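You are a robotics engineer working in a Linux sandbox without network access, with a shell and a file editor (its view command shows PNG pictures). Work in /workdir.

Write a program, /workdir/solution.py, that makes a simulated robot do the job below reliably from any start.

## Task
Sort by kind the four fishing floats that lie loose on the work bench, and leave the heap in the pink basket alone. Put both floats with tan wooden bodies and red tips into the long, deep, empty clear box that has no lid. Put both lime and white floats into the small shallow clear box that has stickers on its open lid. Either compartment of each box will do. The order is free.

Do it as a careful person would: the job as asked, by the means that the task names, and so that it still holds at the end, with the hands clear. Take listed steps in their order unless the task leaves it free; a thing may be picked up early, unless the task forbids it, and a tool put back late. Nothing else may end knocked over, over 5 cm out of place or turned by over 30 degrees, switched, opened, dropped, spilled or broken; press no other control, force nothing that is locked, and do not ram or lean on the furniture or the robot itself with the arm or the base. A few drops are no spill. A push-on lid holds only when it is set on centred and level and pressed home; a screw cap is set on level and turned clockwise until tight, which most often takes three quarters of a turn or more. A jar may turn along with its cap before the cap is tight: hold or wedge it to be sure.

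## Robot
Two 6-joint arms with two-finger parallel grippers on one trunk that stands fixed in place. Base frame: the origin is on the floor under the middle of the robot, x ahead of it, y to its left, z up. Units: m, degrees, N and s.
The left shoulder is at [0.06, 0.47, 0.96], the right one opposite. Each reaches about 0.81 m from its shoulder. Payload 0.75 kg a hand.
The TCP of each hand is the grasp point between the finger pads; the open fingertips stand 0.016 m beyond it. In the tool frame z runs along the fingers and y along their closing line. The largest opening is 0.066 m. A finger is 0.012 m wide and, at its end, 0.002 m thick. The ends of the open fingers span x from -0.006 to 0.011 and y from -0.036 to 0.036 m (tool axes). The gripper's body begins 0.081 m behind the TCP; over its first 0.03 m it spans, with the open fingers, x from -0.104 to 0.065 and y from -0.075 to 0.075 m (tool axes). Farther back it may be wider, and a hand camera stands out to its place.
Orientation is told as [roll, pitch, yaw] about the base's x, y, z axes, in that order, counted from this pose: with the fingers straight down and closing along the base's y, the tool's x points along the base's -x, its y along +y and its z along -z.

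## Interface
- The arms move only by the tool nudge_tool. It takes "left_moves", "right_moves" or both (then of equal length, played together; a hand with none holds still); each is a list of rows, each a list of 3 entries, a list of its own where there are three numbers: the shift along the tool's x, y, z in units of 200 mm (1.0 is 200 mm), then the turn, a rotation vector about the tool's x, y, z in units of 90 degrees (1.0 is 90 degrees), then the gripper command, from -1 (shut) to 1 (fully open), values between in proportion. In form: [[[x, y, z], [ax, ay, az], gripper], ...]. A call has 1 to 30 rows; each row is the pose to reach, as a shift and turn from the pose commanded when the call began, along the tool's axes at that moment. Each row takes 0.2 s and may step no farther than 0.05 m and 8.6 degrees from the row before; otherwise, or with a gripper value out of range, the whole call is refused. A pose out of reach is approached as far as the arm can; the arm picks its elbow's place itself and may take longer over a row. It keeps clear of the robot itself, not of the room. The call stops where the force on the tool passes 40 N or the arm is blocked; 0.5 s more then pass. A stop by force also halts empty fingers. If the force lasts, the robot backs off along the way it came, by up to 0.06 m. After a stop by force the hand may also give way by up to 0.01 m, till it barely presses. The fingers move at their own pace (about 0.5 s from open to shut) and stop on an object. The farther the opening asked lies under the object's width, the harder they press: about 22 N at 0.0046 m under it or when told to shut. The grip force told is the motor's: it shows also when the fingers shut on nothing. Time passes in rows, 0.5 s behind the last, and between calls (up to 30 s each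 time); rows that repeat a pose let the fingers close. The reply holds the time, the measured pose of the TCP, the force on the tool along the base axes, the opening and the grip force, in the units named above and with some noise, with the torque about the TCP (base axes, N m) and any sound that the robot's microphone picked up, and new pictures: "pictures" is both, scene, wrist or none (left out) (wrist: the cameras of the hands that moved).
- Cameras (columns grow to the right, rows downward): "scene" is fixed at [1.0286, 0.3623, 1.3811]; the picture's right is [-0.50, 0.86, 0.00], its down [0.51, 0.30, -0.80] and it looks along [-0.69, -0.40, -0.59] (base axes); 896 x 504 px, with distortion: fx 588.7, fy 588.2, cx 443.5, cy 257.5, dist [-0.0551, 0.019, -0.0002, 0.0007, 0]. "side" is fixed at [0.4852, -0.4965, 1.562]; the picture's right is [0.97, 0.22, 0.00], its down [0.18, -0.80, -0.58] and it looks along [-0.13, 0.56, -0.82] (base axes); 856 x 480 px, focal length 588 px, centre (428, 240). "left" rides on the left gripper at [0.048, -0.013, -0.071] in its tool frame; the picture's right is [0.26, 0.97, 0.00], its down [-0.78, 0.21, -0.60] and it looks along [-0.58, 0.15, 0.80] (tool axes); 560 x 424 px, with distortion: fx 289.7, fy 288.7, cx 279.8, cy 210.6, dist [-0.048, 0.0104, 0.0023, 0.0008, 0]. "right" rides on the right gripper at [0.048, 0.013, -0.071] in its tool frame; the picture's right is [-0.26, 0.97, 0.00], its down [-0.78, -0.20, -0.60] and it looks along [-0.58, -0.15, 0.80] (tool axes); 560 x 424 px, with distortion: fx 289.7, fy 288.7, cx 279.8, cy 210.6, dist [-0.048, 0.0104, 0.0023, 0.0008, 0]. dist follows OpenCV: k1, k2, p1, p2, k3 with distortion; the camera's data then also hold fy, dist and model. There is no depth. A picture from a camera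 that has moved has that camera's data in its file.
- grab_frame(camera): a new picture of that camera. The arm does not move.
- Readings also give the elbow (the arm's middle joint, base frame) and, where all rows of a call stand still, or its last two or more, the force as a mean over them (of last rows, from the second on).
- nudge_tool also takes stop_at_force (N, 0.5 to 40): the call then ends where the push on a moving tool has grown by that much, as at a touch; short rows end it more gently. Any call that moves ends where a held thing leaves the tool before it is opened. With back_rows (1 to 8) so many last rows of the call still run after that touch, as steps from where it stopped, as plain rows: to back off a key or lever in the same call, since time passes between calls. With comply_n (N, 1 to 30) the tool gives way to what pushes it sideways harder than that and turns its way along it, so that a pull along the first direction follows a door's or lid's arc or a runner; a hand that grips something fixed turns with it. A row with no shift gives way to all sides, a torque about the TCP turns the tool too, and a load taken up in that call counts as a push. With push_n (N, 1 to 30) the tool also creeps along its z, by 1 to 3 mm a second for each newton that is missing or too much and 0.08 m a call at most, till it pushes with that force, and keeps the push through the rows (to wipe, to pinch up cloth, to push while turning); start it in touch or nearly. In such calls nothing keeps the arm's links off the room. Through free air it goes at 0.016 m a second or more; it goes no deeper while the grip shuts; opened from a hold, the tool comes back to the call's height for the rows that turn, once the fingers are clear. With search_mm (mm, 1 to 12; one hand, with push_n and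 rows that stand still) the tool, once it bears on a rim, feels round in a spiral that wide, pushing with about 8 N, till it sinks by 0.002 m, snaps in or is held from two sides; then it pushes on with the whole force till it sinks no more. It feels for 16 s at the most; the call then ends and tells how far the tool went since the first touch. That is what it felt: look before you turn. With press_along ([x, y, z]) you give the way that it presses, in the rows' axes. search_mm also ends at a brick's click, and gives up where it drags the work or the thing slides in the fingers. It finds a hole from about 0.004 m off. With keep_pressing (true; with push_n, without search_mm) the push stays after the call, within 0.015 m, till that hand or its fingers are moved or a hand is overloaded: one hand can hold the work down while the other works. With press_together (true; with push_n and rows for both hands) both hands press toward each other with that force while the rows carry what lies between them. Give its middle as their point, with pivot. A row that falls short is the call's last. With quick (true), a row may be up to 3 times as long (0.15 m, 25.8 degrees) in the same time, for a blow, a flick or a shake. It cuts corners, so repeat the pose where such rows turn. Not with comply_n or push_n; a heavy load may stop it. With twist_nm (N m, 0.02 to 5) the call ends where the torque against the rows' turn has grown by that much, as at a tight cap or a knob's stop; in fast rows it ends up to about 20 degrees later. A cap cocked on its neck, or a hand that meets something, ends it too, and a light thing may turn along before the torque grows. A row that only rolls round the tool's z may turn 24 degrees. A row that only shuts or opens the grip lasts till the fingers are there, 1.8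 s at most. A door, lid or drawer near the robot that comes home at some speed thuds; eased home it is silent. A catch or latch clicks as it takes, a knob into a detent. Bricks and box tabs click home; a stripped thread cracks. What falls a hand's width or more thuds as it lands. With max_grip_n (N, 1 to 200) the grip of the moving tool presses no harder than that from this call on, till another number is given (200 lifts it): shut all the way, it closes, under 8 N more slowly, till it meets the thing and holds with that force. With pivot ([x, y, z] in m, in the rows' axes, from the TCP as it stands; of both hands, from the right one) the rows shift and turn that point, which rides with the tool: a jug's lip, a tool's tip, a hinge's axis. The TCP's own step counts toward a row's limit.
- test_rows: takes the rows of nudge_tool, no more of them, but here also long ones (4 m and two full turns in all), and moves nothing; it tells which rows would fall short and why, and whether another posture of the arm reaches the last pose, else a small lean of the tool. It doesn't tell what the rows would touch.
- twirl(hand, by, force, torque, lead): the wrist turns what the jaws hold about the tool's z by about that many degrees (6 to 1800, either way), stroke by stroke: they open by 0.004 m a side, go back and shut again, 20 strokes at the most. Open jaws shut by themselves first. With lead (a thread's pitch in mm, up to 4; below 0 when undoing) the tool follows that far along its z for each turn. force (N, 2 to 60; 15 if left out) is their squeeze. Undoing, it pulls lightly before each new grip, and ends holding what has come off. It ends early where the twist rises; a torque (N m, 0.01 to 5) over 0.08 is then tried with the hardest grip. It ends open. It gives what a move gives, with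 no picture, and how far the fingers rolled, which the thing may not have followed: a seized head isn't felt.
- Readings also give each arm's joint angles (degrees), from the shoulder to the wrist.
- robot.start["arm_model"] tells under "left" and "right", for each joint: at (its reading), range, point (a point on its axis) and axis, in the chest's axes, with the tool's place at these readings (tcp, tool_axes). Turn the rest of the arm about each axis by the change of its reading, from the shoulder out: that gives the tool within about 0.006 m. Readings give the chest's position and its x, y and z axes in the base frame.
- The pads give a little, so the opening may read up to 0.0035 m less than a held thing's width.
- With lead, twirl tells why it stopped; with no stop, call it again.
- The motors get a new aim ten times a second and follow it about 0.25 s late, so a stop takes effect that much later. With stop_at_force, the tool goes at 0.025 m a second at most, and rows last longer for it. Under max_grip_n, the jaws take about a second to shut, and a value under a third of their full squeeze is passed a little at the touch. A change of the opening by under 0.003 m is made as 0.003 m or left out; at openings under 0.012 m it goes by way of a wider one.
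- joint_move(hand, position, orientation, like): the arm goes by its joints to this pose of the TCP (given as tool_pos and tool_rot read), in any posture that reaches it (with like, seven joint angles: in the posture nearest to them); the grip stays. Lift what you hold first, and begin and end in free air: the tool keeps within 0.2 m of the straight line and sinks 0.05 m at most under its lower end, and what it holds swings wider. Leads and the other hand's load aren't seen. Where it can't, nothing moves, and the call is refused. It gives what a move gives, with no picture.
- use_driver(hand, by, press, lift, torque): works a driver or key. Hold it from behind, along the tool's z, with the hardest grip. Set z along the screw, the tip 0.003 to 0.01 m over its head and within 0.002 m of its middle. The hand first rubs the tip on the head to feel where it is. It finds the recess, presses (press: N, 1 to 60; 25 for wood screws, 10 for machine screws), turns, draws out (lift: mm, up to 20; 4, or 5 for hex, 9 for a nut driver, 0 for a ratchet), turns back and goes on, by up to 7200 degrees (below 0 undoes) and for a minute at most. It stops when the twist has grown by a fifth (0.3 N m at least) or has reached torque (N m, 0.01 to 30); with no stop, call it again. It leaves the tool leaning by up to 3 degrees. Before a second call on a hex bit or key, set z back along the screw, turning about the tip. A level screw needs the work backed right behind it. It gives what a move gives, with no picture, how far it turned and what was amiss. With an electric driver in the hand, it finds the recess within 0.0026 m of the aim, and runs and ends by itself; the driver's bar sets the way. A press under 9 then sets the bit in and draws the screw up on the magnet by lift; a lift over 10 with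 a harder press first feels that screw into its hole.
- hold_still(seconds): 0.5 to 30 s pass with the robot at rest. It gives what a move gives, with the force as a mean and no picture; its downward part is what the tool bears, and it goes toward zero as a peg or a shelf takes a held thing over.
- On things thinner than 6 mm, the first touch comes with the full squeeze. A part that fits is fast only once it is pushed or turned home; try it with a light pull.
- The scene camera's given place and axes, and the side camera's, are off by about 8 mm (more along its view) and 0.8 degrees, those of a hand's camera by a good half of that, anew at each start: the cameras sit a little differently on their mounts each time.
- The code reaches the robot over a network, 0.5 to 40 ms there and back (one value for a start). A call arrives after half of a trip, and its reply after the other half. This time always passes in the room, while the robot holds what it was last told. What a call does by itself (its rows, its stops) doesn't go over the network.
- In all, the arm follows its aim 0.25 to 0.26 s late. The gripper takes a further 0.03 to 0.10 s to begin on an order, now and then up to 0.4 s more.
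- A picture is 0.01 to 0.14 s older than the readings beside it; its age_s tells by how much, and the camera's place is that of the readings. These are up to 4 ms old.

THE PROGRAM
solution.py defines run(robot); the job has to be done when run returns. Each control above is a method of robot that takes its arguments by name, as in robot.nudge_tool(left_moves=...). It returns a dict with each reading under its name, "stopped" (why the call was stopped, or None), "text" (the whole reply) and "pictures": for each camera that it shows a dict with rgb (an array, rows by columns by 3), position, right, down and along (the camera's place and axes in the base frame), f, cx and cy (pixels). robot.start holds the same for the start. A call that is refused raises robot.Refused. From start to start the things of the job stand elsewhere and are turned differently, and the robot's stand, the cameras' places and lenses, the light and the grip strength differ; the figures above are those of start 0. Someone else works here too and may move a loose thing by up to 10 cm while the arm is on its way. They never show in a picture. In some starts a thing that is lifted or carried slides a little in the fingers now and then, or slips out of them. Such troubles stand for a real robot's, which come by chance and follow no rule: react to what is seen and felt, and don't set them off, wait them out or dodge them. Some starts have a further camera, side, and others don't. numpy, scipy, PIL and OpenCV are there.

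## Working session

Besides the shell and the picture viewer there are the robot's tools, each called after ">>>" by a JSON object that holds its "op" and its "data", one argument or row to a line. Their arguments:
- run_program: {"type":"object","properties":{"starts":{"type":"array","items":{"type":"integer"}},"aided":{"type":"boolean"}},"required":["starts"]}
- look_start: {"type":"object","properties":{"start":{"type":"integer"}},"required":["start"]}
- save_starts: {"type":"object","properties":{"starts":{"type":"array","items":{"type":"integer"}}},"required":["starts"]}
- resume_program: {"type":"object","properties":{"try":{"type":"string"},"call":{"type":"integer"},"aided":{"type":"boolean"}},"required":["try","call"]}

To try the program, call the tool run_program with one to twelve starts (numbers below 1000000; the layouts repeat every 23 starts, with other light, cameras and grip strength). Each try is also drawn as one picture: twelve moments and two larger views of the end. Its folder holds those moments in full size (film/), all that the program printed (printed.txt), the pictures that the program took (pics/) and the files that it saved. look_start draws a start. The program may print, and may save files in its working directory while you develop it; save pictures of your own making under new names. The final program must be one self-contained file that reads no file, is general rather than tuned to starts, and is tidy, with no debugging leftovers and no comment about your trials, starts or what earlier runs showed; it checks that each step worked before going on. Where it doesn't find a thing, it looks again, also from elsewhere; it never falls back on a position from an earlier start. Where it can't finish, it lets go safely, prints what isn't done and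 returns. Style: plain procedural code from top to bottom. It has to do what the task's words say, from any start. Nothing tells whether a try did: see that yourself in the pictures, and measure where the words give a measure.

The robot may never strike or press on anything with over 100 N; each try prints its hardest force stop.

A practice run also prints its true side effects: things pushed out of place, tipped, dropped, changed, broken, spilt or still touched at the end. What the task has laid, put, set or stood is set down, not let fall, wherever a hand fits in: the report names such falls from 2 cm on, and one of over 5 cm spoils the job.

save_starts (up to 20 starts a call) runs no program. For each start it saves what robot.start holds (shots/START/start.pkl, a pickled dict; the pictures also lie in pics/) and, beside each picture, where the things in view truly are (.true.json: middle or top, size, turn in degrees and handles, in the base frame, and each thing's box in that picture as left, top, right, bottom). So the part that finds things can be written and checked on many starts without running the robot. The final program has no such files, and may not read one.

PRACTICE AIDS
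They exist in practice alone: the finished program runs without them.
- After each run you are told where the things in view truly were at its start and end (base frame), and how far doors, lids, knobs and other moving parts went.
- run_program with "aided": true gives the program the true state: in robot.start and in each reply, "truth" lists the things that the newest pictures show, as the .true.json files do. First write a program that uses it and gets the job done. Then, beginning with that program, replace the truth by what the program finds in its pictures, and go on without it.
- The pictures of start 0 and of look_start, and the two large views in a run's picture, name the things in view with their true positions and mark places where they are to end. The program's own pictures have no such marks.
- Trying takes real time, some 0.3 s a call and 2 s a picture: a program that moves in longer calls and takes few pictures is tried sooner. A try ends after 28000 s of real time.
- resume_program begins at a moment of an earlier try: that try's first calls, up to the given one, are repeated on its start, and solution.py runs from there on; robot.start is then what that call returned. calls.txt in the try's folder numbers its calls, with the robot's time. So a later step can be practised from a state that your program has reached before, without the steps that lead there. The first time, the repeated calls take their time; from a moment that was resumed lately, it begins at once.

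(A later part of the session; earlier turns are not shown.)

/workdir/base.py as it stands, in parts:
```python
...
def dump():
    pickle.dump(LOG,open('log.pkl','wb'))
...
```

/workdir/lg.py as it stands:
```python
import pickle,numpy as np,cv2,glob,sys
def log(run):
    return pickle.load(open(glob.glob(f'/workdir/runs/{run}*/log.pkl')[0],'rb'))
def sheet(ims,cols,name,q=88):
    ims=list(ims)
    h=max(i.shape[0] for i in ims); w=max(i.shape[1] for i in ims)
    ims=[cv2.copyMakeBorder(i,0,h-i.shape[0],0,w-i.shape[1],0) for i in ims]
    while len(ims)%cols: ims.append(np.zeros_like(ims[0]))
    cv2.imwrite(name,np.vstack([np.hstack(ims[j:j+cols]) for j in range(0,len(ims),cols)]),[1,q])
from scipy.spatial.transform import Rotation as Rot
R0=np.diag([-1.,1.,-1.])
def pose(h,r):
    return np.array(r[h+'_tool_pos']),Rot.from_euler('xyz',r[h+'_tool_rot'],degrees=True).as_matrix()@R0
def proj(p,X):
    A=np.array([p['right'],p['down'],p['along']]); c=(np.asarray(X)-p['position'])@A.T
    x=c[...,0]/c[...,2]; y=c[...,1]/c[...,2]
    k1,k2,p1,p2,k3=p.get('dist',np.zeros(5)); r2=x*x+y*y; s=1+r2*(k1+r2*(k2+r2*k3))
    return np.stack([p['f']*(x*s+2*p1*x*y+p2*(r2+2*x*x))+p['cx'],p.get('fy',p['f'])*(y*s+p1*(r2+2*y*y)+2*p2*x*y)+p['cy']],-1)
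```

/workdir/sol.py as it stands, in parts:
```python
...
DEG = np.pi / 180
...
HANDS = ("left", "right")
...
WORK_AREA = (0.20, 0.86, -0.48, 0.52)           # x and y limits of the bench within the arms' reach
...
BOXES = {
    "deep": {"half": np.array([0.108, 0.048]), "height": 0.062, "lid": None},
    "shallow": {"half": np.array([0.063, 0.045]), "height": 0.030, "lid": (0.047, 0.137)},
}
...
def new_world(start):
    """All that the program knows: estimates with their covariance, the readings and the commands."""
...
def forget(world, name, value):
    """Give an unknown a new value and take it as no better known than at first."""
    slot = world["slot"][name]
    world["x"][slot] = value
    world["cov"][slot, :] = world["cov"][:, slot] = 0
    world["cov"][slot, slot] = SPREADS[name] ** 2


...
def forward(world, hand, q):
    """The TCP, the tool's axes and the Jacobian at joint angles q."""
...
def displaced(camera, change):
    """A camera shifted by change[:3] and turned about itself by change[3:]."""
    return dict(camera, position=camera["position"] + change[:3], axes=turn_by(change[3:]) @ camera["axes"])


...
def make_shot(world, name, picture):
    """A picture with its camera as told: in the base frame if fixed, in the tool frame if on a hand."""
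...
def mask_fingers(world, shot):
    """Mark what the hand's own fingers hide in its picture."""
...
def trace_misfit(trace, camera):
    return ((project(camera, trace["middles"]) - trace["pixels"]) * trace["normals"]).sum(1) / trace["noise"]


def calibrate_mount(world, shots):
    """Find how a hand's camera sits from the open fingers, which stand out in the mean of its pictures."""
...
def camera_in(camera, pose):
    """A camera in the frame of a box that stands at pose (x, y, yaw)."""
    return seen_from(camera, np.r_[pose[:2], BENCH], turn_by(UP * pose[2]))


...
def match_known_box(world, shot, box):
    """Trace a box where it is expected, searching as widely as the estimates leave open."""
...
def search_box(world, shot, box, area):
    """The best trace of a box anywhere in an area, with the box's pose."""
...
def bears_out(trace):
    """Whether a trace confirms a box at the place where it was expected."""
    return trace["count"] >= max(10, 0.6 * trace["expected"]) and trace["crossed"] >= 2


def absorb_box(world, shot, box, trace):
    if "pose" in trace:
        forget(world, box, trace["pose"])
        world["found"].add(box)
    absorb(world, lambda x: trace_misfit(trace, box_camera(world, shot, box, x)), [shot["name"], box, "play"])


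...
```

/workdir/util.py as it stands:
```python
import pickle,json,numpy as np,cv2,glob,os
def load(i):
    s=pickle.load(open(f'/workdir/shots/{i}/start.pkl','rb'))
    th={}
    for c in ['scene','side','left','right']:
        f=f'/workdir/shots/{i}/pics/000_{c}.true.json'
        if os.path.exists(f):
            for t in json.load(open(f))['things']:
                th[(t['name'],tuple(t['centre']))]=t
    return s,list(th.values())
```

```bash
cd /workdir && cat > t9.py <<'EOF'
import sys,time,pickle
from lg import log
from util import load
from sol import *
from scipy.optimize import least_squares
L=log('004'); s=L[0][2]
w=new_world(s)
shots=[make_shot(w,c,s['pictures'][c]) for c in w['fixed'][:1]]
TR={'deep':np.array([.622,.085,45*DEG]),'shallow':np.array([.44,-.168,-30*DEG])}
for b in BOXES:
    tr=search_box(w,shots[0],b,WORK_AREA); absorb_box(w,shots[0],b,tr)
D={}
for hand in HANDS:
    S=[]
    for n,a,r in L[1:]:
        if hand in r['pictures'] and a['h']==hand:
            w['reading']=r; S.append(make_shot(w,hand,r['pictures'][hand]))
    calibrate_mount(w,S[:3]); D[hand]=[]
    for sh in S:
        forget(w,'play',0); mask_fingers(w,sh)
        for b in BOXES:
            tr=match_known_box(w,sh,b)
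            if bears_out(tr): absorb_box(w,sh,b,tr); D[hand].append((b,{k:sh[k] for k in('camera','joints','name')},tr))
pickle.dump((w,D),open('tr004.pkl','wb'))
EOF
cat > t9b.py <<'EOF'
import pickle
from sol import *
from scipy.optimize import least_squares
w,D=pickle.load(open('tr004.pkl','rb'))
TR={'deep':np.array([.622,.085,45*DEG]),'shallow':np.array([.44,-.168,-30*DEG])}
U=np.r_[[DEG]*6,[1e-3]*3,[DEG]*3,[1e-3]*3,[DEG]*3,0.01,[1e-3]*2,DEG,[1e-3]*2,DEG]
for hand in HANDS:
  for name,sp in dict(plain=[],base=[12,13,14],sag=[15,16,17],focal=[18],all=[12,13,14,15,16,17,18]).items():
    sig=np.r_[[2]*3,[5]*3,[4]*3,[.5]*3,[1e-3]*7,.5,.5,.5,.5,.5,.5]; 
    for k in sp: sig[k]=20 if k<15 else 3
    def res(p):
        x=p*U; out=[p/sig]
        for b,sh,tr in D[hand]:
            q=sh['joints']+x[:6]; t,A,J=forward(w,hand,q)
            q=q+np.r_[0,x[15]*J[2,1]/0.5,x[16]*J[2,2]/0.3,0,x[17]*J[2,4]/0.2,0]
            t,A,J=forward(w,hand,q)
            c=displaced(sh['camera'],x[6:12]); c=dict(c,position=t+A@c['position']+x[12:15],axes=A@c['axes'],focal=c['focal']*(1+x[18]))
            out.append(trace_misfit(tr,camera_in(c,TR[b]+(x[19:22] if b=='deep' else x[22:25]))))
        return np.concatenate(out)
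    r=least_squares(res,np.zeros(25),loss='soft_l1')
    print(hand,name,'cost %.0f n %d'%(r.cost,len(r.fun)),r.x.round(1))
EOF
export OMP_NUM_THREADS=1; python3 t9.py; python3 t9b.py
```

```text
left plain cost 271 n 1098 [ 0.7  0.5 -0.4 -1.  -5.5 -2.2 -0.1  0.6 -2.7  0.2 -1.   0.  -0.   0.
 -0.  -0.  -0.  -0.  -0.  15.8 -2.3 -0.6 13.1 -1.4 -0.5]
left base cost 198 n 1098 [  0.3   0.1  -0.8  -1.   -5.1  -2.2  -0.6   0.6  -3.4   0.2  -0.9   0.
 -19.3  -1.4  -7.6  -0.   -0.   -0.   -0.    0.2   0.4  -0.2  -0.2  -0.4
  -0. ]
left sag cost 269 n 1098 [ 0.7  0.3 -0.7 -1.  -5.4 -2.2 -0.3  0.6 -0.8  0.2 -0.9  0.  -0.   0.
 -0.   0.  -0.3 -0.1 -0.  16.2 -2.2 -0.6 13.7 -1.5 -0.5]
left focal cost 267 n 1098 [ 0.8  0.5 -0.4 -1.  -5.5 -2.2 -1.6  1.  -1.4  0.2 -0.9  0.  -0.   0.
 -0.   0.  -0.  -0.  -0.9 15.9 -2.3 -0.6 13.2 -1.5 -0.5]
left all cost 190 n 1098 [  0.3   1.   -1.8  -1.1  -5.   -2.2  -2.5   1.   -5.3   0.2  -0.8   0.
 -19.7  -1.3  -9.3   0.4  -0.7   1.1  -1.2   0.2   0.4  -0.1  -0.2  -0.4
  -0. ]
right plain cost 179 n 1694 [-1.3 -0.5  0.4  2.8  1.8  4.1 -4.9 -4.1  2.3  0.2  0.1  0.1  0.   0.
  0.   0.   0.  -0.  -0.  -2.9 -1.4 -0.4 -5.1 -0.5 -0.2]
right base cost 161 n 1694 [-0.9 -0.5  0.5  2.8  1.8  4.1 -4.6 -4.1  2.4  0.2  0.1  0.1  7.6 -2.
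  0.2  0.   0.  -0.  -0.   0.1  0.2 -0.  -0.1 -0.1  0.2]
right sag cost 173 n 1694 [-1.3 -0.6  0.8  2.8  1.9  4.2 -4.9 -4.2  2.9  0.2  0.1  0.1  0.   0.
  0.  -0.1  0.6 -0.7  0.  -2.7 -1.3 -0.4 -5.1 -0.4 -0.3]
right focal cost 179 n 1694 [-1.3 -0.5  0.4  2.8  1.8  4.1 -5.  -4.1  2.4  0.2  0.1  0.1  0.   0.
  0.   0.   0.  -0.  -0.1 -2.9 -1.4 -0.4 -5.1 -0.5 -0.2]
right all cost 155 n 1694 [-0.8 -0.8  1.   2.8  2.   4.2 -4.6 -4.2  2.4  0.2  0.1  0.1  7.8 -2.1
 -0.9 -0.2  0.6 -0.6  0.   0.2  0.2 -0.  -0.2 -0.2  0.2]
```

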